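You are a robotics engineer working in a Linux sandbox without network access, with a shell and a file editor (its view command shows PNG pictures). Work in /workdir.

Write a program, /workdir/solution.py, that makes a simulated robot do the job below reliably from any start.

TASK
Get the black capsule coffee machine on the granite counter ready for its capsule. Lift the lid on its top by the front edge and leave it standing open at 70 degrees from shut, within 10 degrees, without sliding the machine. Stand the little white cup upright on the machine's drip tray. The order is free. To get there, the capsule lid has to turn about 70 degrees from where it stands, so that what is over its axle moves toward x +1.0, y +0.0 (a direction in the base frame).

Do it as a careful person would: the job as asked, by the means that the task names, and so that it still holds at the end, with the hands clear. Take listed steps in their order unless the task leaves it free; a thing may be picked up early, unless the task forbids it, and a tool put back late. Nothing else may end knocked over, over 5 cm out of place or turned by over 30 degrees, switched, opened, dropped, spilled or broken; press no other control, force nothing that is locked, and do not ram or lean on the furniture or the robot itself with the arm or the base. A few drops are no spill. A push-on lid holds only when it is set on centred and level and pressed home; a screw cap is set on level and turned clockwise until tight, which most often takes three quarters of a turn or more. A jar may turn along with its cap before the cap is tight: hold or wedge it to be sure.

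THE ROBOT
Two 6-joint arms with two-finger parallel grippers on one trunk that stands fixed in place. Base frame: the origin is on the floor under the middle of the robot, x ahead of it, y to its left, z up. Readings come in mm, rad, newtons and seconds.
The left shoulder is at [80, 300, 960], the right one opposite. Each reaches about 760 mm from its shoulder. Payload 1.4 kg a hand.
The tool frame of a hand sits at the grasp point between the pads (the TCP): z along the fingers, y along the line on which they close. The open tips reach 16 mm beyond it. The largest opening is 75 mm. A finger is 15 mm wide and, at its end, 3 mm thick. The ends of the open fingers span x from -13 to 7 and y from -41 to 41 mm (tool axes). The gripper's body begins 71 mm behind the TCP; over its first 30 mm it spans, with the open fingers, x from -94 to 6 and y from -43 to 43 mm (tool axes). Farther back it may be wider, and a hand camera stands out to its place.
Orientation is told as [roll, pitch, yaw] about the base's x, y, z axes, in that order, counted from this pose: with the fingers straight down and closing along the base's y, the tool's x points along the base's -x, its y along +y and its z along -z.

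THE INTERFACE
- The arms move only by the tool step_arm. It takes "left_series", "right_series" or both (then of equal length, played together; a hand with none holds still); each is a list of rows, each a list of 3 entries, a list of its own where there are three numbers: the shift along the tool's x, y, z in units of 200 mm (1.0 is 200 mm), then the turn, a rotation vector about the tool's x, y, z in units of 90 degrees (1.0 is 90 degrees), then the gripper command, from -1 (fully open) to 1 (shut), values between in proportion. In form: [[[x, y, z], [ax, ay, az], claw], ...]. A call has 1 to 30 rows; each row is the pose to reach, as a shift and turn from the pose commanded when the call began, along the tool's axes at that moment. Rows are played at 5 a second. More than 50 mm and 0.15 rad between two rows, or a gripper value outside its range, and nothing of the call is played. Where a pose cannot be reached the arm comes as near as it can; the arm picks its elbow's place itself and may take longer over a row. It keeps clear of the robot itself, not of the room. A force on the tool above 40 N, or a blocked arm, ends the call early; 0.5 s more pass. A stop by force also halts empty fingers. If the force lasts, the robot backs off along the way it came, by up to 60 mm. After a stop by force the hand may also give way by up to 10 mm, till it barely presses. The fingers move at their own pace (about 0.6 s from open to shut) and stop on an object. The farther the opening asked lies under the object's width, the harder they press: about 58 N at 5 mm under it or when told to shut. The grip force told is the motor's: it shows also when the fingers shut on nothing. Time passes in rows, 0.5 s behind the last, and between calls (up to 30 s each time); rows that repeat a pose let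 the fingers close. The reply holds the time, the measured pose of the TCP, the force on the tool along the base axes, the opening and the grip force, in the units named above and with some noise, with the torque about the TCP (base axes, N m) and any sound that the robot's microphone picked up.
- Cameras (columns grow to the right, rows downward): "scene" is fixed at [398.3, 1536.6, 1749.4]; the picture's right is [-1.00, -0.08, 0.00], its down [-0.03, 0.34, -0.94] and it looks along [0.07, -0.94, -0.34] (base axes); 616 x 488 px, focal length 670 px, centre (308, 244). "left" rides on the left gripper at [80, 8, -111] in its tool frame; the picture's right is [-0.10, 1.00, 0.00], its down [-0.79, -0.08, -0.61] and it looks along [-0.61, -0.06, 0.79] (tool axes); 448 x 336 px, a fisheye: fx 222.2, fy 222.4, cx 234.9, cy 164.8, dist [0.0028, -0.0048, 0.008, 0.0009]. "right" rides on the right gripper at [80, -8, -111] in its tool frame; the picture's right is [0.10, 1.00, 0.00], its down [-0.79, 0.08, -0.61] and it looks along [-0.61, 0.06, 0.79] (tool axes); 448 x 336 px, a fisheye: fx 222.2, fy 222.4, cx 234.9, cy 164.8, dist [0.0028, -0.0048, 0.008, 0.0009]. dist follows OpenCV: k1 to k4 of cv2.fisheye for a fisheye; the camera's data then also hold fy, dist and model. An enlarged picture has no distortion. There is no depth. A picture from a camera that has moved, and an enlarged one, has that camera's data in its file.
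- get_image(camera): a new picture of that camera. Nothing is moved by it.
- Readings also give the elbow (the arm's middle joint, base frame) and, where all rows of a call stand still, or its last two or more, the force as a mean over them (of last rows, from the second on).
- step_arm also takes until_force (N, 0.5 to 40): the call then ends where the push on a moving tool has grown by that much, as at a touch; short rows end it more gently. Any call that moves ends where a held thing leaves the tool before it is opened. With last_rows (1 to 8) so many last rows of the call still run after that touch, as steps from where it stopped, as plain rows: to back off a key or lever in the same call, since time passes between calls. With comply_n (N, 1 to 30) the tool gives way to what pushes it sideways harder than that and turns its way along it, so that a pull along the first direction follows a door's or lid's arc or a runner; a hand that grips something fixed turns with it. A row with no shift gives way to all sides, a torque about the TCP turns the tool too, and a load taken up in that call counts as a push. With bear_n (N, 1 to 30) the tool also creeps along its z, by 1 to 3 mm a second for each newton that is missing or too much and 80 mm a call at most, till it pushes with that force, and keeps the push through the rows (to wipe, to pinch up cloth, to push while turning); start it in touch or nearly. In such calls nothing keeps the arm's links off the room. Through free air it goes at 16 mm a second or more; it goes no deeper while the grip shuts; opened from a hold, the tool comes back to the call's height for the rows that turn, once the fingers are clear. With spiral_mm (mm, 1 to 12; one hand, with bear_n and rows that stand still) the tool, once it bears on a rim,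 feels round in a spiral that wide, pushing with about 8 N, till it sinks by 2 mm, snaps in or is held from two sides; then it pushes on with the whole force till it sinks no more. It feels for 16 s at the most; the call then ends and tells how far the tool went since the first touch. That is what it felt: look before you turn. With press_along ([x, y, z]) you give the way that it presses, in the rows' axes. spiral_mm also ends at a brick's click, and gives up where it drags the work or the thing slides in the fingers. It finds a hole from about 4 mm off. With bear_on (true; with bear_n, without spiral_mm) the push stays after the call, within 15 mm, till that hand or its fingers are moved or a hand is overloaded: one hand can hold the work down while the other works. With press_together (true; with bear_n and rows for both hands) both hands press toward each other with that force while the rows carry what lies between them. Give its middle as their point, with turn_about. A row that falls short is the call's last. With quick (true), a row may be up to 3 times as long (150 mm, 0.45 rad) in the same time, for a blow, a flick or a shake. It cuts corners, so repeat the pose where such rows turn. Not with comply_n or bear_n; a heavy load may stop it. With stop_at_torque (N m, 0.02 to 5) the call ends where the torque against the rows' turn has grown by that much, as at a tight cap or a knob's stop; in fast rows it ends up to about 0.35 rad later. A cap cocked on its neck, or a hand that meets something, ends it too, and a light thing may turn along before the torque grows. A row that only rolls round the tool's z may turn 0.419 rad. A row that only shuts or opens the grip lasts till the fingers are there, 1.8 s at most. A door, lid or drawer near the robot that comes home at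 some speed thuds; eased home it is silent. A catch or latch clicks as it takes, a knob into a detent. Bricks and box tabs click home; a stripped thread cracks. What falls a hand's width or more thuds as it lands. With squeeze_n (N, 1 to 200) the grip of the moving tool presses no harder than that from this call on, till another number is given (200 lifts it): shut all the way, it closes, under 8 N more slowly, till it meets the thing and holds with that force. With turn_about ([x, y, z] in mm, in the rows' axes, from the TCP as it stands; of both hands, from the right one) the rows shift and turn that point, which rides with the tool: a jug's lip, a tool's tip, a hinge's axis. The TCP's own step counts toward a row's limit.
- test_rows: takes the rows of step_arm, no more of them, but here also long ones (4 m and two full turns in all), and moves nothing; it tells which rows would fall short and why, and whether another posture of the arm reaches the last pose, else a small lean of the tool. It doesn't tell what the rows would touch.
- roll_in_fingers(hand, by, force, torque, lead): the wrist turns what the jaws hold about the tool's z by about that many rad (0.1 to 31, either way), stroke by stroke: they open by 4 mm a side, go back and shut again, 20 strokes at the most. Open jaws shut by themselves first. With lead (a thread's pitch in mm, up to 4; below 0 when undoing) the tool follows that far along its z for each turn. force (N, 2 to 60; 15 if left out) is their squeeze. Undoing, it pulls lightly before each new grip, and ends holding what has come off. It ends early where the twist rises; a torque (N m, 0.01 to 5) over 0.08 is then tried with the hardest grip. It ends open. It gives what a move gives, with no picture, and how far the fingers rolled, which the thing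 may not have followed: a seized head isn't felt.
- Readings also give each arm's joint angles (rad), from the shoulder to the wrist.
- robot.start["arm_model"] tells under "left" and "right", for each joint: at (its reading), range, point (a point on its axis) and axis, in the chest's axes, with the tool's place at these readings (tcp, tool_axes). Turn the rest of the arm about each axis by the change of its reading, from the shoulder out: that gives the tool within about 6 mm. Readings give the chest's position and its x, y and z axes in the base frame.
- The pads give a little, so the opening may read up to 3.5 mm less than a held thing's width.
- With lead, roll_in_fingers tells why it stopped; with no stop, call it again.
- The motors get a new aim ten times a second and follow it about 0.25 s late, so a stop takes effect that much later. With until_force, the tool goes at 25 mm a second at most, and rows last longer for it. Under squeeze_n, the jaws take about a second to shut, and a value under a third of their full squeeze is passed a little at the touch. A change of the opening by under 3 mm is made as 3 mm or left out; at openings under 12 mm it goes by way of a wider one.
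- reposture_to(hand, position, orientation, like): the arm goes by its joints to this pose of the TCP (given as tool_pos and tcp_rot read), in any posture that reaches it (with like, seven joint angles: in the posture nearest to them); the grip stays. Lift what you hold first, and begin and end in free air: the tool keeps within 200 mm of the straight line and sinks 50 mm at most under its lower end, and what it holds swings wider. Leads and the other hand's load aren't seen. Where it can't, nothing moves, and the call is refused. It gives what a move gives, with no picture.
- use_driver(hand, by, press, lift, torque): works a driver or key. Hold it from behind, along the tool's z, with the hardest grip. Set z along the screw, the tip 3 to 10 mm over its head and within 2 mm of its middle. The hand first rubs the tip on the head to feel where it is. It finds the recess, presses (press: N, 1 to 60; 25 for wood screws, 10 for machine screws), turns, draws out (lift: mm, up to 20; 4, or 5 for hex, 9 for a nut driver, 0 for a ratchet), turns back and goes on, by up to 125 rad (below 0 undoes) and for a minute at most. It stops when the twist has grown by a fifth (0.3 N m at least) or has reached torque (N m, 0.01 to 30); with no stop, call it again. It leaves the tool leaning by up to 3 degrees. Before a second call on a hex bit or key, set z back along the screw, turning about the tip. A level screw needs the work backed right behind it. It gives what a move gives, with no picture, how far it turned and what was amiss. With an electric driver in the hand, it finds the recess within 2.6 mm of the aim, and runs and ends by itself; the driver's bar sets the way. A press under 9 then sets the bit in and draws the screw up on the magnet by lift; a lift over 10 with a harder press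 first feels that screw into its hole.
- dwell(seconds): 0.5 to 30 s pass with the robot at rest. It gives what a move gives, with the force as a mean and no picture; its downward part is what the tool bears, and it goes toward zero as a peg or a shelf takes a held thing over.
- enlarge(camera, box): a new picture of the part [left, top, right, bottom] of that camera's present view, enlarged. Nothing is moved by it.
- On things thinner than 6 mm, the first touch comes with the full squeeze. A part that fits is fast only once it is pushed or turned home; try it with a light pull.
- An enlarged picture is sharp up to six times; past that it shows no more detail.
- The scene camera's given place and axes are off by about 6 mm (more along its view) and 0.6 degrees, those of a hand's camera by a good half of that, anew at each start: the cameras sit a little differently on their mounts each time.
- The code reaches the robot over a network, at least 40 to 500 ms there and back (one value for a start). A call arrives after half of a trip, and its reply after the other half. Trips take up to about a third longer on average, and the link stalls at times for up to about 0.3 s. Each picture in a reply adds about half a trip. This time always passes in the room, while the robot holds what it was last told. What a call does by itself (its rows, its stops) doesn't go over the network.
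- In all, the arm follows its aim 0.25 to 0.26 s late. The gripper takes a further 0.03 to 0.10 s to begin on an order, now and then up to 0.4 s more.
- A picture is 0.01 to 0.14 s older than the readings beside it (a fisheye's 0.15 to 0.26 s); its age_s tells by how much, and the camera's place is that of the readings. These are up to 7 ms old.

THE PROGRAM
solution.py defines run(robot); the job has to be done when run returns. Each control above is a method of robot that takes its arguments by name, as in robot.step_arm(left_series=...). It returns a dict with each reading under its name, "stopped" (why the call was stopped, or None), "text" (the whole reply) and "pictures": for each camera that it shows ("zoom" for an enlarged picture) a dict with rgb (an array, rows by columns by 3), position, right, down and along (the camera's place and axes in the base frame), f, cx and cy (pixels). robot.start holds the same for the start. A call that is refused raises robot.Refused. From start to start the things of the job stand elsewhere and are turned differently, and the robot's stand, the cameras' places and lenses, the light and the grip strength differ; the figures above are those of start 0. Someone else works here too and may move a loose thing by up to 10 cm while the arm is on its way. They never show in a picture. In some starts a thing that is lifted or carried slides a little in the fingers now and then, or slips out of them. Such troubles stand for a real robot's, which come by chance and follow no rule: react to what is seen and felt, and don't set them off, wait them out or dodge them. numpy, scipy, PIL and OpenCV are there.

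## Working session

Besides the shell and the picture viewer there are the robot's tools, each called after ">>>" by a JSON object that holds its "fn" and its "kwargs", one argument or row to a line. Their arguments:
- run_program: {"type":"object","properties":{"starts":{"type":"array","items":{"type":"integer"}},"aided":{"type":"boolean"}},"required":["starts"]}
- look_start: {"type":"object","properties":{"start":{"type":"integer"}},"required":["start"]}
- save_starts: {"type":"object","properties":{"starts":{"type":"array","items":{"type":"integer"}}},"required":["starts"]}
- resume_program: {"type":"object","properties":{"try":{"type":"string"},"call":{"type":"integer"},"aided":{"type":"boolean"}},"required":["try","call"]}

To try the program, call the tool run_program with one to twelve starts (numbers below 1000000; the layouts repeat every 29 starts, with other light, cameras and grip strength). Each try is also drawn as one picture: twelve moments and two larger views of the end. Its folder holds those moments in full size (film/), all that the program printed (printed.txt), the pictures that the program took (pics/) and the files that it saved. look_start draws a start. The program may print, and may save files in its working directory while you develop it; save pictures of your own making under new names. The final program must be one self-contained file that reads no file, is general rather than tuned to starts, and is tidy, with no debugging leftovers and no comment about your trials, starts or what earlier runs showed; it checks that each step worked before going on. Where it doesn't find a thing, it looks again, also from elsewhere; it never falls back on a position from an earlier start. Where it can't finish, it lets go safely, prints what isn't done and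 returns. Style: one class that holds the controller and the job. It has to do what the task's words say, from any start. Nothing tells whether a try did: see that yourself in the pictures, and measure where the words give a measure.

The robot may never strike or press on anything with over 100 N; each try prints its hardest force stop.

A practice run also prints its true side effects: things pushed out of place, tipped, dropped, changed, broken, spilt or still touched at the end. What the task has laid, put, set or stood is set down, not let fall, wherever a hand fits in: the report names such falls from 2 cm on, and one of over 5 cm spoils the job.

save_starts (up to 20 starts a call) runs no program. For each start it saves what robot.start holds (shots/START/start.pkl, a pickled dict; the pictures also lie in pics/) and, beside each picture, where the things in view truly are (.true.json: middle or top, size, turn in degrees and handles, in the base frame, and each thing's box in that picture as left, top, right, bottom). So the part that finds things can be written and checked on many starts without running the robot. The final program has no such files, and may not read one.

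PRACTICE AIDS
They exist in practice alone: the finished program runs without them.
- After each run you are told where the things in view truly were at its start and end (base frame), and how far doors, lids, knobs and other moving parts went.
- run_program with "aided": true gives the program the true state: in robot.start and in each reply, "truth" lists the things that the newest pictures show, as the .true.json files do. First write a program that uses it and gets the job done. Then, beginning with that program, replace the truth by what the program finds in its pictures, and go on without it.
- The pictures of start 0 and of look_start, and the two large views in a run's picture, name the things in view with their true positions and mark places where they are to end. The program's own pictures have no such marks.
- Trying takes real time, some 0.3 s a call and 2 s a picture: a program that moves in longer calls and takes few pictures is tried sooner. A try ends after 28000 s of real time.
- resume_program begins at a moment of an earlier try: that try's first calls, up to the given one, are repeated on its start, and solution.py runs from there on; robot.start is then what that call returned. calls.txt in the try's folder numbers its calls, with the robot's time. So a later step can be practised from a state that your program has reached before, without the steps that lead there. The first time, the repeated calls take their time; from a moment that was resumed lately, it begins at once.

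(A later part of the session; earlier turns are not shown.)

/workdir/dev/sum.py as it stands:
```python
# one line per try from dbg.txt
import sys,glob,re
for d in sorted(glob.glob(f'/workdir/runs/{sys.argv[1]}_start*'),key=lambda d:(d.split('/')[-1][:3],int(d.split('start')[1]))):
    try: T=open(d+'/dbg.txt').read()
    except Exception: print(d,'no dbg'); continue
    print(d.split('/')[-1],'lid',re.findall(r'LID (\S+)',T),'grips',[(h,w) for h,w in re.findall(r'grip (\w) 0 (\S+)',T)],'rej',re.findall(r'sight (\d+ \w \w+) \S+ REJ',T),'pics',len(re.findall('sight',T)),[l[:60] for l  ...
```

>>> {"fn": "run_program", "kwargs": {
  "starts": [20,9,12,14,17,24]
}}

```text
start 20: the program ran to its end; ended at 191 s after 109 calls; force stops 0; side effects: none; picture: runs/030_start20/film.png
truly, at the start (base frame, mm): capsule lid middle [608.0, 150.0, 1139.0], turned to -0.0 degrees (shut 0.0, open 75.0); espresso cup middle [502.0, -219.0, 944.0], turned -82.0 degrees; coffee machine drip tray top [557.0, 150.0, 932.0], turned -90.0 degrees; detergent drawer middle [545.0, -265.0, 795.0], slid to 0.0 (shut 0.0, open 150.0); washer program dial middle [476.0, -442.0, 805.0], turned to -0.0 degrees (shut 0.0, open 310.0); espresso button middle [541.0, 186.0, 1102.0], slid to -0.0 (shut 0.0, open 2.0); washer hot wash button middle [484.0, -552.0, 772.0], slid to -0.0 (shut 0.0, open 2.0); mild roast capsule middle [670.0, -150.0, 928.0], turned 0.0 degrees; long coffee button middle [541.0, 114.0, 1102.0], slid to -0.0 (shut 0.0, open 2.0); capsule coffee machine middle [667.0, 150.0, 1017.0], turned -90.0 degrees; washer fast spin button middle [484.0, -600.0, 772.0], slid to -0.0 (shut 0.0, open 2.0); washer extra rinse button middle [484.0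, -648.0, 772.0], slid to -0.0 (shut 0.0, open 2.0); utensil drawer middle [694.0, 75.0, 784.0], slid to 0.0 (shut 0.0, open 440.0); washer power button middle [484.0, -712.0, 830.0], slid to -0.0 (shut 0.0, open 2.0); water tank middle [780.0, 150.0, 1012.0], turned -90.0 degrees; washer start button middle [484.0, -712.0, 785.0], slid to -0.0 (shut 0.0, open 2.0)
truly, at the end (base frame, mm): capsule lid middle [653.0, 150.0, 1182.0], turned to 68.5 degrees (shut 0.0, open 75.0); espresso cup middle [565.0, 144.0, 960.0], turned -29.0 degrees; coffee machine drip tray top [557.0, 150.0, 932.0], turned -90.0 degrees; espresso button middle [541.0, 186.0, 1102.0], slid to -0.0 (shut 0.0, open 2.0); long coffee button middle [541.0, 114.0, 1102.0], slid to -0.0 (shut 0.0, open 2.0); washer program dial middle [476.0, -442.0, 805.0], turned to -0.0 degrees (shut 0.0, open 310.0); capsule coffee machine middle [667.0, 150.0, 1017.0], turned -90.0 degrees; detergent drawer middle [545.0, -265.0, 795.0], slid to 0.0 (shut 0.0, open 150.0); mild roast capsule middle [670.0, -150.0, 928.0], turned 0.0 degrees
truly, parts that move: capsule lid turns from 0 (shut) to 75 (open) degrees: -0 at the start, -0 to 68.5 on the way, 68.5 at the end; detergent drawer slides from 0 (shut) to 150 (open) mm: 0 at the start, 0 to 0 on the way, 0 at the end; washer program dial turns from 0 (shut) to 310 (open) degrees: -0 at the start, -0 to -0 on the way, -0 at the end; espresso button slides from 0 (shut) to 2 (open) mm: -0 at the start, -0 to -0 on the way, -0 at the end; washer hot wash button slides from 0 (shut) to 2 (open) mm: -0 at the start, -0 to -0 on the way, -0 at the end; long coffee button slides from 0 (shut) to 2 (open) mm: -0 at the start, -0 to -0 on the way, -0 at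 the end; washer fast spin button slides from 0 (shut) to 2 (open) mm: -0 at the start, -0 to -0 on the way, -0 at the end; washer extra rinse button slides from 0 (shut) to 2 (open) mm: -0 at the start, -0 to -0 on the way, -0 at the end
The lid stands open at 69 degrees.
The cup stands on the drip tray.

start 9: the program ran to its end; ended at 240 s after 134 calls; force stops 0; side effects: none; picture: runs/030_start9/film.png
truly, at the start (base frame, mm): capsule lid middle [608.0, 100.0, 1139.0], turned to -0.0 degrees (shut 0.0, open 75.0); espresso cup middle [545.0, -61.0, 944.0], turned 159.0 degrees; coffee machine drip tray top [557.0, 100.0, 932.0], turned -90.0 degrees; detergent drawer middle [545.0, -315.0, 795.0], slid to 0.0 (shut 0.0, open 150.0); washer program dial middle [476.0, -492.0, 805.0], turned to -0.0 degrees (shut 0.0, open 310.0); espresso button middle [541.0, 136.0, 1102.0], slid to -0.0 (shut 0.0, open 2.0); washer hot wash button middle [484.0, -602.0, 772.0], slid to -0.0 (shut 0.0, open 2.0); long coffee button middle [541.0, 64.0, 1102.0], slid to -0.0 (shut 0.0, open 2.0); capsule coffee machine middle [667.0, 100.0, 1017.0], turned -90.0 degrees; washer fast spin button middle [484.0, -650.0, 772.0], slid to -0.0 (shut 0.0, open 2.0); utensil drawer middle [694.0, 25.0, 784.0], slid to 0.0 (shut 0.0, open 440.0); washer extra rinse button middle [484.0, -698.0, 772.0], slid to -0.0 (shut 0.0, open 2.0); water tank middle [780.0, 100.0, 1012.0], turned -90.0 degrees
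truly, at the end (base frame, mm): capsule lid middle [655.0, 100.0, 1182.0], turned to 70.3 degrees (shut 0.0, open 75.0); espresso cup middle [543.0, 98.0, 960.0], turned 176.0 degrees; coffee machine drip tray top [557.0, 100.0, 932.0], turned -90.0 degrees; espresso button middle [541.0, 136.0, 1102.0], slid to -0.0 (shut 0.0, open 2.0); long coffee button middle [541.0, 64.0, 1102.0], slid to -0.0 (shut 0.0, open 2.0); mild roast capsule middle [670.0, -200.0, 928.0], turned 0.0 degrees; capsule coffee machine middle [667.0, 100.0, 1017.0], turned -90.0 degrees
truly, parts that move: capsule lid turns from 0 (shut) to 75 (open) degrees: -0 at the start, -0 to 70.3 on the way, 70.3 at the end; detergent drawer slides from 0 (shut) to 150 (open) mm: 0 at the start, 0 to 0 on the way, 0 at the end; washer program dial turns from 0 (shut) to 310 (open) degrees: -0 at the start, -0 to -0 on the way, -0 at the end; espresso button slides from 0 (shut) to 2 (open) mm: -0 at the start, -0 to -0 on the way, -0 at the end; washer hot wash button slides from 0 (shut) to 2 (open) mm: -0 at the start, -0 to -0 on the way, -0 at the end; long coffee button slides from 0 (shut) to 2 (open) mm: -0 at the start, -0 to -0 on the way, -0 at the end; washer fast spin button slides from 0 (shut) to 2 (open) mm: -0 at the start, -0 to -0 on the way, -0 at the end; utensil drawer slides from 0 (shut) to 440 (open) mm: 0 at the start, 0 to 0 on the way, 0 at the end
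The lid stands open at 71 degrees.
The cup stands on the drip tray.

start 12: the program ran to its end; ended at 210 s after 132 calls; force stops 0; side effects: none; picture: runs/030_start12/film.png
truly, at the start (base frame, mm): capsule lid middle [608.0, 100.0, 1139.0], turned to -0.0 degrees (shut 0.0, open 75.0); espresso cup middle [517.0, -182.0, 944.0], turned 100.0 degrees; coffee machine drip tray top [557.0, 100.0, 932.0], turned -90.0 degrees; detergent drawer middle [545.0, -315.0, 795.0], slid to 0.0 (shut 0.0, open 150.0); washer program dial middle [476.0, -492.0, 805.0], turned to -0.0 degrees (shut 0.0, open 310.0); mild roast capsule middle [670.0, -200.0, 928.0], turned 0.0 degrees; washer hot wash button middle [484.0, -602.0, 772.0], slid to -0.0 (shut 0.0, open 2.0); capsule coffee machine middle [667.0, 100.0, 1017.0], turned -90.0 degrees; washer fast spin button middle [484.0, -650.0, 772.0], slid to -0.0 (shut 0.0, open 2.0); utensil drawer middle [694.0, 25.0, 784.0], slid to 0.0 (shut 0.0, open 440.0); washer extra rinse button middle [484.0, -698.0, 772.0], slid to -0.0 (shut 0.0, open 2.0); water tank middle [780.0, 100.0, 1012.0], turned -90.0 degrees
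truly, at the end (base frame, mm): capsule lid middle [657.0, 100.0, 1182.0], turned to 71.4 degrees (shut 0.0, open 75.0); espresso cup middle [540.0, 90.0, 960.0], turned 177.0 degrees; coffee machine drip tray top [558.0, 99.0, 932.0], turned -90.0 degrees; espresso button middle [542.0, 135.0, 1102.0], slid to -0.0 (shut 0.0, open 2.0); long coffee button middle [542.0, 63.0, 1102.0], slid to -0.0 (shut 0.0, open 2.0); mild roast capsule middle [670.0, -200.0, 928.0], turned 0.0 degrees; capsule coffee machine middle [667.0, 100.0, 1017.0], turned -90.0 degrees
truly, parts that move: capsule lid turns from 0 (shut) to 75 (open) degrees: -0 at the start, -0 to 71.4 on the way, 71.4 at the end; detergent drawer slides from 0 (shut) to 150 (open) mm: 0 at the start, 0 to 0 on the way, 0 at the end; washer program dial turns from 0 (shut) to 310 (open) degrees: -0 at the start, -0 to -0 on the way, -0 at the end; washer hot wash button slides from 0 (shut) to 2 (open) mm: -0 at the start, -0 to -0 on the way, -0 at the end; washer fast spin button slides from 0 (shut) to 2 (open) mm: -0 at the start, -0 to -0 on the way, -0 at the end; utensil drawer slides from 0 (shut) to 440 (open) mm: 0 at the start, 0 to 0 on the way, 0 at the end; washer extra rinse button slides from 0 (shut) to 2 (open) mm: -0 at the start, -0 to -0 on the way, -0 at the end; espresso button slides from 0 (shut) to 2 (open) mm: -0 at the start, -0 to -0 on the way, -0 at the end
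The left arm stopped early: stopped in row 4 (left hand): the held thing left the tool; the commanded pose is now the measured one
The fingers do not hold the cup.
The lid stands open at 72 degrees.
The cup stands on the drip tray.

start 14: the program ran to its end; ended at 297 s after 162 calls; force stops 0; side effects: none; picture: runs/030_start14/film.png
truly, at the start (base frame, mm): capsule lid middle [608.0, 100.0, 1139.0], turned to -0.0 degrees (shut 0.0, open 75.0); espresso cup middle [527.0, -252.0, 944.0], turned 6.0 degrees; coffee machine drip tray top [557.0, 100.0, 932.0], turned -90.0 degrees; detergent drawer middle [545.0, -315.0, 795.0], slid to 0.0 (shut 0.0, open 150.0); washer program dial middle [476.0, -492.0, 805.0], turned to -0.0 degrees (shut 0.0, open 310.0); long coffee button middle [541.0, 64.0, 1102.0], slid to -0.0 (shut 0.0, open 2.0); capsule coffee machine middle [667.0, 100.0, 1017.0], turned -90.0 degrees; washer hot wash button middle [484.0, -602.0, 772.0], slid to -0.0 (shut 0.0, open 2.0); mild roast capsule middle [670.0, -200.0, 928.0], turned 0.0 degrees; washer fast spin button middle [484.0, -650.0, 772.0], slid to -0.0 (shut 0.0, open 2.0); utensil drawer middle [694.0, 25.0, 784.0], slid to 0.0 (shut 0.0, open 440.0); water tank middle [780.0, 100.0, 1012.0], turned -90.0 degrees
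truly, at the end (base frame, mm): capsule lid middle [656.0, 100.0, 1182.0], turned to 70.8 degrees (shut 0.0, open 75.0); espresso cup middle [559.0, 96.0, 960.0], turned -3.0 degrees; coffee machine drip tray top [557.0, 100.0, 932.0], turned -90.0 degrees; espresso button middle [541.0, 136.0, 1102.0], slid to -0.0 (shut 0.0, open 2.0); long coffee button middle [541.0, 64.0, 1102.0], slid to -0.0 (shut 0.0, open 2.0); mild roast capsule middle [670.0, -200.0, 928.0], turned 0.0 degrees; capsule coffee machine middle [667.0, 100.0, 1017.0], turned -90.0 degrees
truly, parts that move: capsule lid turns from 0 (shut) to 75 (open) degrees: -0 at the start, -0 to 70.8 on the way, 70.8 at the end; detergent drawer slides from 0 (shut) to 150 (open) mm: 0 at the start, 0 to 0 on the way, 0 at the end; washer program dial turns from 0 (shut) to 310 (open) degrees: -0 at the start, -0 to -0 on the way, -0 at the end; long coffee button slides from 0 (shut) to 2 (open) mm: -0 at the start, -0 to -0 on the way, -0 at the end; washer hot wash button slides from 0 (shut) to 2 (open) mm: -0 at the start, -0 to -0 on the way, -0 at the end; washer fast spin button slides from 0 (shut) to 2 (open) mm: -0 at the start, -0 to -0 on the way, -0 at the end; utensil drawer slides from 0 (shut) to 440 (open) mm: 0 at the start, 0 to 0 on the way, 0 at the end; espresso button slides from 0 (shut) to 2 (open) mm: -0 at the start, -0 to -0 on the way, -0 at the end
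The cup is no longer where it stood.
The lid stands open at 71 degrees.
The cup stands on the drip tray.

start 17: the program ran to its end; ended at 470 s after 253 calls; force stops 0; side effects: none; picture: runs/030_start17/film.png
truly, at the start (base frame, mm): capsule lid middle [608.0, 200.0, 1139.0], turned to -0.0 degrees (shut 0.0, open 75.0); espresso cup middle [584.0, -162.0, 944.0], turned -43.0 degrees; coffee machine drip tray top [557.0, 200.0, 932.0], turned -90.0 degrees; washer program dial middle [476.0, -392.0, 805.0], turned to -0.0 degrees (shut 0.0, open 310.0); detergent drawer middle [545.0, -215.0, 795.0], slid to 0.0 (shut 0.0, open 150.0); washer hot wash button middle [484.0, -502.0, 772.0], slid to -0.0 (shut 0.0, open 2.0); washer fast spin button middle [484.0, -550.0, 772.0], slid to -0.0 (shut 0.0, open 2.0); capsule coffee machine middle [667.0, 200.0, 1017.0], turned -90.0 degrees; washer extra rinse button middle [484.0, -598.0, 772.0], slid to -0.0 (shut 0.0, open 2.0); mild roast capsule middle [670.0, -100.0, 928.0], turned 0.0 degrees; utensil drawer middle [694.0, 125.0, 784.0], slid to 0.0 (shut 0.0, open 440.0); washer power button middle [484.0, -662.0, 830.0], slid to -0.0 (shut 0.0, open 2.0); washer start button middle [484.0, -662.0, 785.0], slid to -0.0 (shut 0.0, open 2.0); water tank middle [780.0, 200.0, 1012.0], turned -90.0 degrees; foil drawer middle [694.0, 125.0, 625.0], slid to 0.0 (shut 0.0, open 440.0); washer door middle [483.0, -407.0, 475.0], turned to 0.0 degrees (shut 0.0, open 120.0)
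truly, at the end (base frame, mm): capsule lid middle [656.0, 205.0, 1182.0], turned to 69.2 degrees (shut 0.0, open 75.0); espresso cup middle [569.0, 200.0, 960.0], turned 23.0 degrees; coffee machine drip tray top [559.0, 210.0, 932.0], turned -93.0 degrees; espresso button middle [544.0, 246.0, 1102.0], slid to -0.0 (shut 0.0, open 2.0); long coffee button middle [541.0, 174.0, 1102.0], slid to -0.0 (shut 0.0, open 2.0); capsule coffee machine middle [668.0, 205.0, 1017.0], turned -93.0 degrees; mild roast capsule middle [670.0, -100.0, 928.0], turned 0.0 degrees; water tank middle [781.0, 200.0, 1012.0], turned -92.0 degrees
truly, parts that move: capsule lid turns from 0 (shut) to 75 (open) degrees: -0 at the start, -0 to 69.2 on the way, 69.2 at the end; washer program dial turns from 0 (shut) to 310 (open) degrees: -0 at the start, -0 to -0 on the way, -0 at the end; detergent drawer slides from 0 (shut) to 150 (open) mm: 0 at the start, 0 to 0 on the way, 0 at the end; washer hot wash button slides from 0 (shut) to 2 (open) mm: -0 at the start, -0 to -0 on the way, -0 at the end; washer fast spin button slides from 0 (shut) to 2 (open) mm: -0 at the start, -0 to -0 on the way, -0 at the end; washer extra rinse button slides from 0 (shut) to 2 (open) mm: -0 at the start, -0 to -0 on the way, -0 at the end; utensil drawer slides from 0 (shut) to 440 (open) mm: 0 at the start, 0 to 0 on the way, 0 at the end; washer power button slides from 0 (shut) to 2 (open) mm: -0 at the start, -0 to -0 on the way, -0 at the end
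The left arm stopped early: stopped in row 5 (left hand): the held thing left the tool; the commanded pose is now the measured one
The fingers do not hold the cup.
The left arm stopped early: stopped in row 1 (left hand): the held thing left the tool; the commanded pose is now the measured one
The fingers do not hold the cup.
The lid stands open at 70 degrees.
The cup stands on the drip tray.

start 24: the program ran to its end; ended at 242 s after 142 calls; force stops 0; side effects: none; picture: runs/030_start24/film.png
truly, at the start (base frame, mm): capsule lid middle [608.0, 100.0, 1139.0], turned to -0.0 degrees (shut 0.0, open 75.0); espresso cup middle [622.0, -65.0, 944.0], turned 33.0 degrees; coffee machine drip tray top [557.0, 100.0, 932.0], turned -90.0 degrees; detergent drawer middle [545.0, -315.0, 795.0], slid to 0.0 (shut 0.0, open 150.0); washer program dial middle [476.0, -492.0, 805.0], turned to -0.0 degrees (shut 0.0, open 310.0); mild roast capsule middle [670.0, -200.0, 928.0], turned 0.0 degrees; washer hot wash button middle [484.0, -602.0, 772.0], slid to -0.0 (shut 0.0, open 2.0); capsule coffee machine middle [667.0, 100.0, 1017.0], turned -90.0 degrees; washer fast spin button middle [484.0, -650.0, 772.0], slid to -0.0 (shut 0.0, open 2.0); utensil drawer middle [694.0, 25.0, 784.0], slid to 0.0 (shut 0.0, open 440.0); washer extra rinse button middle [484.0, -698.0, 772.0], slid to -0.0 (shut 0.0, open 2.0); water tank middle [780.0, 100.0, 1012.0], turned -90.0 degrees
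truly, at the end (base frame, mm): capsule lid middle [656.0, 100.0, 1182.0], turned to 71.0 degrees (shut 0.0, open 75.0); espresso cup middle [564.0, 102.0, 960.0], turned 27.0 degrees; coffee machine drip tray top [558.0, 99.0, 932.0], turned -90.0 degrees; espresso button middle [541.0, 135.0, 1102.0], slid to -0.0 (shut 0.0, open 2.0); long coffee button middle [542.0, 63.0, 1102.0], slid to -0.0 (shut 0.0, open 2.0); mild roast capsule middle [670.0, -200.0, 928.0], turned 0.0 degrees; capsule coffee machine middle [667.0, 100.0, 1017.0], turned -90.0 degrees
truly, parts that move: capsule lid turns from 0 (shut) to 75 (open) degrees: -0 at the start, -0 to 71 on the way, 71 at the end; detergent drawer slides from 0 (shut) to 150 (open) mm: 0 at the start, 0 to 0 on the way, 0 at the end; washer program dial turns from 0 (shut) to 310 (open) degrees: -0 at the start, -0 to -0 on the way, -0 at the end; washer hot wash button slides from 0 (shut) to 2 (open) mm: -0 at the start, -0 to -0 on the way, -0 at the end; washer fast spin button slides from 0 (shut) to 2 (open) mm: -0 at the start, -0 to -0 on the way, -0 at the end; utensil drawer slides from 0 (shut) to 440 (open) mm: 0 at the start, 0 to 0 on the way, 0 at the end; washer extra rinse button slides from 0 (shut) to 2 (open) mm: -0 at the start, -0 to -0 on the way, -0 at the end; espresso button slides from 0 (shut) to 2 (open) mm: -0 at the start, -0 to -0 on the way, -0 at the end
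The lid stands open at 71 degrees.
The cup stands on the drip tray.
```

```bash
cd /workdir; ls; cat mk.sh; wc -l src/*.py; python dev/sum.py 030; cat runs/030_start17/dbg.txt | head -150
```

```text
dev
mk.sh
pics
runs
shots
solution.py
src
start0
v
cd /workdir; cat src/a_geometry.py src/b_vision.py src/c_core.py src/d_motion.py src/e_job.py src/f_cup.py > src/all.py
if [ "$1" = final ]; then cp src/all.py solution.py; else cat src/all.py dev/debug.py > solution.py; fi
   239 src/a_geometry.py
  1139 src/all.py
   170 src/b_vision.py
   264 src/c_core.py
   131 src/d_motion.py
   104 src/e_job.py
   231 src/f_cup.py
  2278 total
030_start9 lid ['0.1', '25.1', '71.0', '71.0'] grips [('r', '9.1'), ('l', '64.2')] rej [] pics 28 []
030_start12 lid ['-0.2', '24.8', '72.1', '72.4'] grips [('r', '9.0'), ('l', '64.4')] rej [] pics 28 ['The left arm stopped early: stopped in row 4 (left hand): th', 'The fingers do not hold the cup.']
030_start14 lid ['0.3', '24.5', '71.2', '71.3'] grips [('r', '5.4'), ('l', '64.5')] rej ['18 r machine'] pics 52 ['The cup is no longer where it stood.']
030_start17 lid ['0.1', '23.6', '69.7', '70.1'] grips [('r', '8.2'), ('r', '8.8'), ('l', '63.0'), ('l', '64.0'), ('l', '60.1')] rej ['64 l machine'] pics 75 ['The left arm stopped early: stopped in row 5 (left hand): th', 'The fingers do not hold the cup.', 'The left arm stopped early: stopped in row 1 (left hand): th', 'The fingers do not hold the cup.']
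030_start20 lid ['0.3', '25.0', '68.8', '69.2'] grips [('l', '63.4')] rej ['12 l machine', '13 l cup', '13 l cup'] pics 20 []
030_start24 lid ['0.3', '24.9', '71.3', '71.5'] grips [('r', '8.6'), ('l', '61.1')] rej [] pics 40 []
   slide l [ 370.   300.3 1000. ] err [-0.4  0.1 -1.9] 2.0 F [-3.   0.3 -3.9] w 75.0 t 3.8
   sight 0 l fingers 0.69 OK [ 1.1 -0.  -3.2]
   slide r [ 370.  -299.9 1000. ] err [-1.1 -0.3 -2.2] 2.5 F [-0.1  0.3 -2. ] w 75.0 t 13.4
   sight 1 r fingers 0.83 OK [1.2 4.3 5.5]
   sight 2 r machine 0.89 OK [511.6 198.8 915.6  -0.4   0. ]
   capsule None
   sight 3 l machine 0.92 OK [508.1 199.4 916.2   0.1   0.1]
   sight 4 l lid 0.87 OK [506.7 201.  915.9  -0.3   0.1]
   LID 0.1
   sight 5 l machine 0.66 OK [506.3 200.5 915.7  -0.3   0.3]
   sight 6 l machine 0.7 OK [507.6 200.1 915.5  -0.6   0. ]
   sight 7 l machine 0.69 OK [506.9 200.5 915.3  -0.5  -0. ]
   grip l 38 38.0 0.0 [  6.4  -7.5 267.2] F [-0.9 -0.7 -0.4]
   slide l [ 49.   -7.  235.9] err [-0.2  0.4 -1. ] 1.1 F [-4.8 -0.3 -3.7] w 38.0 t 58.3
   slide l [ 54.7  -7.  231.8] err [-2.1  0.3 -1.3] 2.5 F [-0.6  0.1  4.2] w 38.0 t 59.4
   slide l [ 54.7  -7.  231.8] err [-0.7  0.5 -1.5] 1.8 F [-6.   1.2 -1.2] w 37.8 t 60.4
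   grip l 50 50.0 0.0 [ 56.8  -7.  234.9] F [-4.4  0.8  0. ]
   slide l [ 58.2  -7.  236.7] err [ 0.1 -0.2 -1.5] 1.6 F [-5.9  0.8 -3.3] w 50.0 t 62.9
   grip l 55 55.0 0.0 [ 59.   -7.6 237.9] F [0.6 0.1 1.1]
   grip l 59 58.8 0.1 [ 59.6  -7.7 238.8] F [-0.7 -1.  -1.2]
   grip l 63 61.5 0.0 [ 59.9  -7.7 239.8] F [-1.   0.2 -0.9]
   grip l 67 62.6 0.1 [ 59.8  -7.7 240.1] F [ 0.1 -0.3  1.4]
   grip l 71 71.2 0.1 [ 61.1  -7.8 243.6] F [-0.7  0.  -0.3]
   grip l 75.0 74.5 0.1 [ 61.4  -7.7 244.6] F [ 0.  -0.5 -2.1]
   slide l [ 93.2  -7.  265.3] err [ 1.4 -0.4 -0.3] 1.5 F [-8.   0.6 -8.8] w 75.0 t 81.5
   slide l [ 33.8  -7.5 308.8] err [-0.6 -0.4 -1.4] 1.5 F [ 3.6 -0.3  1.8] w 75.0 t 86.1
   sight 8 l lid 0.8 OK [507.5 200.4 915.3  -0.4  23.6]
   LID 23.6
   slide l [ 30.5  -3.  236. ] err [0.3 0.6 0.9] 1.1 F [-2.1 -0.1 -1.1] w 0.0 t 97.3
   slide l [ 55.3  -3.  232.5] err [ 0.3 -0.4 -0.8] 0.9 F [-5.2  0.1 -2.2] w 0.0 t 98.9
   slide l [ 58.   -3.  242.4] err [ 1.2 -0.4  3.2] 3.4 F [-6.5  0.4 -5.1] w 0.0 t 100.2
   slide l [ 61.8  -3.  251.8] err [-0.2 -0.6 -0.1] 0.6 F [ 0.3  0.9 -0.9] w 0.0 t 101.2
   slide l [ 66.8  -3.  260.8] err [ 0.4 -0.   0.2] 0.4 F [-6.2 -0.2 -4. ] w 0.0 t 102.5
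   slide l [ 72.7  -3.  269.1] err [ 0.1 -0.  -0.5] 0.6 F [-7.8  0.8 -4.7] w 0.0 t 103.8
   slide l [ 79.5  -3.  276.7] err [ 0.3 -0.6  3.1] 3.2 F [-5.9  1.9 -6.9] w 0.0 t 105.2
   slide l [ 87.2  -3.  283.5] err [ 0.1 -0.1  2.8] 2.8 F [-6.1  0.2 -3.4] w 0.0 t 106.5
   slide l [ 95.6  -3.  289.3] err [-0.6  0.1  2. ] 2.1 F [-6.1 -0.4 -4.2] w 0.0 t 107.8
   slide l [104.7  -3.  294.1] err [0.2 0.9 1. ] 1.4 F [-4.   0.1 -4.1] w 0.0 t 111.1
   slide l [ 35.5  -2.3 304.6] err [-0.4 -0.  -0.3] 0.5 F [ 3.6 -0.2  2.4] w 0.0 t 114.6
   sight 9 l lid 0.76 OK [507.8 200.6 915.4  -0.4  69.7]
   LID 69.7
   sight 10 r machine 0.92 OK [507.7 200.6 915.4  -0.2  69.8]
   capsule [664.7 -94.9]
   sight 10 r cup 0.9 OK [ 577.2 -152.7]
   find_cup True 0.97 handle [320.    0.1]
   sight 11 r machine 0.88 OK [507.4 200.6 915.2  -0.3  69.8]
   capsule [ 667.1 -100.3]
   sight 11 r cup 0.92 OK [ 577.9 -154.2]
   find_cup True 0.87 handle [320.    0.2]
   sight 12 r machine 0.93 OK [506.1 199.5 915.3  -0.3  69.8]
   capsule [ 667.6 -105.2]
   sight 12 r cup 0.83 OK [ 576.3 -152.4]
   find_cup True 0.96 handle [315.   12.8]
   PLAN right az 20 open 34 grasp [-11.   25.8  53. ] pitch 42 from [ 576.3 -152.4  915.3] to [522.   59.6 915.3] turn 20 handle [315.   12.8]
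   sight 13 r machine 0.86 OK [505.9 199.5 915.3  -0.2  69.6]
   capsule [ 667.6 -105.2]
   sight 13 r cup 0.96 OK [ 577.2 -153.3]
   find_cup True 0.96 handle [315.   21.5]
   PLAN right az 20 open 34 grasp [-11.   25.8  53. ] pitch 42 from [ 577.2 -153.3  915.3] to [522.   59.5 915.3] turn 20 handle [315.   21.5]
   sight 14 r cup 0.94 OK [ 577.1 -152.6]
   find_cup True 0.93 handle [315.   23.9]
   stands_at True
   slide r [  53.7 -329.1   85. ] err [-1.1 -0.  -1.5] 1.8 F [4.9 1.4 2.8] w 34.0 t 150.5
   slide r [  61.7 -326.1   53. ] err [ 0.3  0.9 -1.2] 1.5 F [ 1.2 -0.7  3.5] w 34.0 t 153.1
   pic 15
   grip r 0 8.2 51.7 [  63.7 -325.    53.2] F [ 0.  -0.8  2.7]
   slide r [  63.8 -325.7   67.3] err [-1.3  0.5  0.1] 1.4 F [3.5 1.  1.9] w 8.0 t 159.2
   pic 16
   slide r [  -0.8 -117.8   67.3] err [-0.9  0.2 -1.2] 1.5 F [-6.6 -6.6 -4.4] w 8.0 t 170.6
   pic 17
   slide r [  -1.8 -117.7   62.1] err [-0.9 -0.5 -4.1] 4.2 F [5.2 4.3 1.3] w 8.0 t 172.1
   slide r [  -1.8 -117.7   58.1] err [-0.7  0.3 -1.8] 1.9 F [8.8 7.7 1.6] w 8.0 t 173.3
   slide r [  -1.8 -117.7   54.1] err [ 0.6 -0.6  1.6] 1.8 F [3.6 2.8 0. ] w 8.0 t 174.3
   slide r [  -1.8 -117.7   50.1] err [3.1 3.7 4.9] 6.8 F [-3.3 -1.9  0.8] w 8.0 t 175.4
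   grip r 34 34.0 0.0 [   1.3 -113.5   55.6] F [0.3 0.1 0.8]
   slide r [  -7.3 -121.4   87. ] err [-0.2  0.3 -0.1] 0.4 F [ 4.7  3.5 -0.5] w 34.0 t 179.9
   sight 18 r machine 0.79 OK [505.8 199.8 915.2  -0.3  69.5]
   capsule [660. -98.]
   sight 18 r cup 0.92 OK [530.6  67.6]
   find_cup True 0.99 handle [355.    0.2]
   sight 19 r machine 0.91 OK [505.1 199.8 915.4  -0.3  69.6]
   capsule [660. -98.]
   sight 19 r cup 1.0 OK [530.7  66.9]
   find_cup True 0.98 handle [355.    0.2]
   sight 20 r machine 0.61 OK [504.3 199.9 915.5  -0.3  69.5]
   capsule [660. -98.]
   sight 20 r cup 0.96 OK [581.4   9.6]
   find_cup True 0.96 handle [345.    9.7]
   sight 21 r machine 0.94 OK [504.2 199.6 915.5  -0.3  69.5]
   capsule [662. -98.]
   sight 21 r cup 1.0 OK [581.9   9. ]
   find_cup True 0.98 handle [345.    9.7]
   sight 22 r machine 0.75 OK [504.2 199.7 915.5  -0.2  69.5]
   capsule [ 662.  -100.7]
   sight 22 r cup 0.96 OK [581.6  10. ]
   find_cup True 0.97 handle [345.   18.9]
   PLAN right az 30 open 34 grasp [-15.3  23.5  53. ] pitch 42 from [581.6  10.  915.5] to [522.   59.7 915.5] turn 10 handle [345.   18.9]
   sight 23 r machine 0.93 OK [504.2 199.6 915.5  -0.2  69.5]
   capsule [ 662. -100.]
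   sight 23 r cup 0.92 OK [582.   9.]
   find_cup True 0.98 handle [345.   19.4]
   PLAN right az 30 open 34 grasp [-15.3  23.5  53. ] pitch 42 from [582.    9.  915.5] to [522.   59.7 915.5] turn 10 handle [345.   19.4]
   sight 24 r cup 1.0 OK [581.4  10. ]
   find_cup True 0.98 handle [345.   19.4]
   stands_at True
   slide r [  55.1 -170.2   85. ] err [0.3 0.8 1.1] 1.4 F [-4.5 -4.2 -2.4] w 34.0 t 211.2
   slide r [  62.5 -165.9   53. ] err [ 1.5  1.3 -1. ] 2.3 F [-1.4 -0.2 -0.9] w 34.0 t 215.0
   pic 25
   grip r 0 8.8 52.2 [  64.2 -164.8   52.3] F [-0.1  0.2 -0.3]
   slide r [  64.8 -165.8   66.3] err [-0.9  0.2 -0.7] 1.2 F [-2.6 -0.8 -1.2] w 8.8 t 218.8
   pic 26
   slide r [   0.6 -118.1   66.3] err [-0.9  0.5 -0.5] 1.2 F [ 7.5  5.4 -0.1] w 8.6 t 223.9
   pic 27
   slide r [  -0.4 -117.7   61.8] err [0.1 0.2 0.8] 0.9 F [9.5 9.9 1.6] w 8.6 t 225.5
   slide r [  -0.4 -117.7   57.8] err [-1.2 -0.2 -0.4] 1.3 F [5.  4.7 0.6] w 8.6 t 226.5
   slide r [  -0.4 -117.7   53.8] err [-0.3 -0.2  0. ] 0.4 F [0.5 0.5 0.5] w 8.6 t 227.6
   slide r [  -0.4 -117.7   49.8] err [1.4 1.2 1.5] 2.4 F [1.1 1.5 2.3] w 8.6 t 228.7
   slide r [  -0.4 -117.7   45.8] err [2.4 0.9 5.2] 5.8 F [1.9 1.8 4.2] w 8.6 t 229.8
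   grip r 34 33.6 0.1 [   2.1 -116.6   50.1] F [-0.1  0.1  0.6]
   slide r [  -6.2 -123.8   82.6] err [-0.3 -0.4 -0.5] 0.7 F [-0.2  1.3 -3. ] w 33.6 t 234.5
   sight 28 r machine 0.83 OK [504.2 199.7 915.4  -0.2  69.5]
   capsule [662. -98.]
   sight 28 r cup 1.0 OK [527.   62.9]
   find_cup True 1.0 handle [0. 0.]
   sight 29 r machine 0.91 OK [503.9 199.7 915.5  -0.2  69.5]
   capsule [662. -98.]
   sight 29 r cup 1.0 OK [526.9  62.5]
   find_cup True 0.98 handle [0. 0.]
   sight 30 r machine 0.65 OK [503.8 199.8 915.5  -0.2  69.5]
   capsule [662. -98.]
   sight 30 r cup 0.94 OK [526.6  62.8]
   find_cup True 0.95 handle [ 0.  11.2]
   PLAN left az -10 open 75.0 grasp [-4.9  0.9 42. ] pitch 12 from [526.6  62.8 915.5] to [546.4 199.6 932.5] turn 10 handle [ 0.  11.2]
   sight 31 l machine 0.75 OK [504.7 199.6 915.5  -0.4  69.5]
   sight 32 l machine 0.6 OK [504.4 199.6 915.3  -0.3  69.4]
   capsule [659.  -98.5]
   sight 32 l cup 1.0 OK [526.5  62.8]
   find_cup True 0.96 handle [ 0.  12.5]
   PLAN left az -10 open 75.0 grasp [-4.9  0.9 42. ] pitch 12 from [526.5  62.8 915.3] to [547.  199.4 932.3] turn 10 handle [ 0.  12.5]
   sight 33 l cup 0.96 OK [527.1  63.7]
   find_cup True 0.93 handle [ 0.  13.5]
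   stands_at True
   slide l [ -33.8 -125.9   54. ] err [ 0.1  0.  -1.7] 1.7 F [ 2.2 -1.4  0.6] w 75.0 t 268.5
   slide l [  18.4 -134.9   42. ] err [-0.6  0.8  0.2] 1.0 F [-4.5  1.4  0.8] w 75.0 t 272.5
   pic 34
   grip l 0 63.0 51.3 [  18.2 -134.3   42.8] F [-4.   1.9  1.1]
   slide l [  17.6 -135.2   56.7] err [-0.2  0.1 -0.7] 0.7 F [ 2.4 -0.5 -2.4] w 63.0 t 277.5
   pic 35
   slide l [  25.3 -129.4   73.7] err [-1.5  0.5 -3.3] 3.6 F [-6.  5. -1.] w 63.0 t 280.7
   pic 36
```

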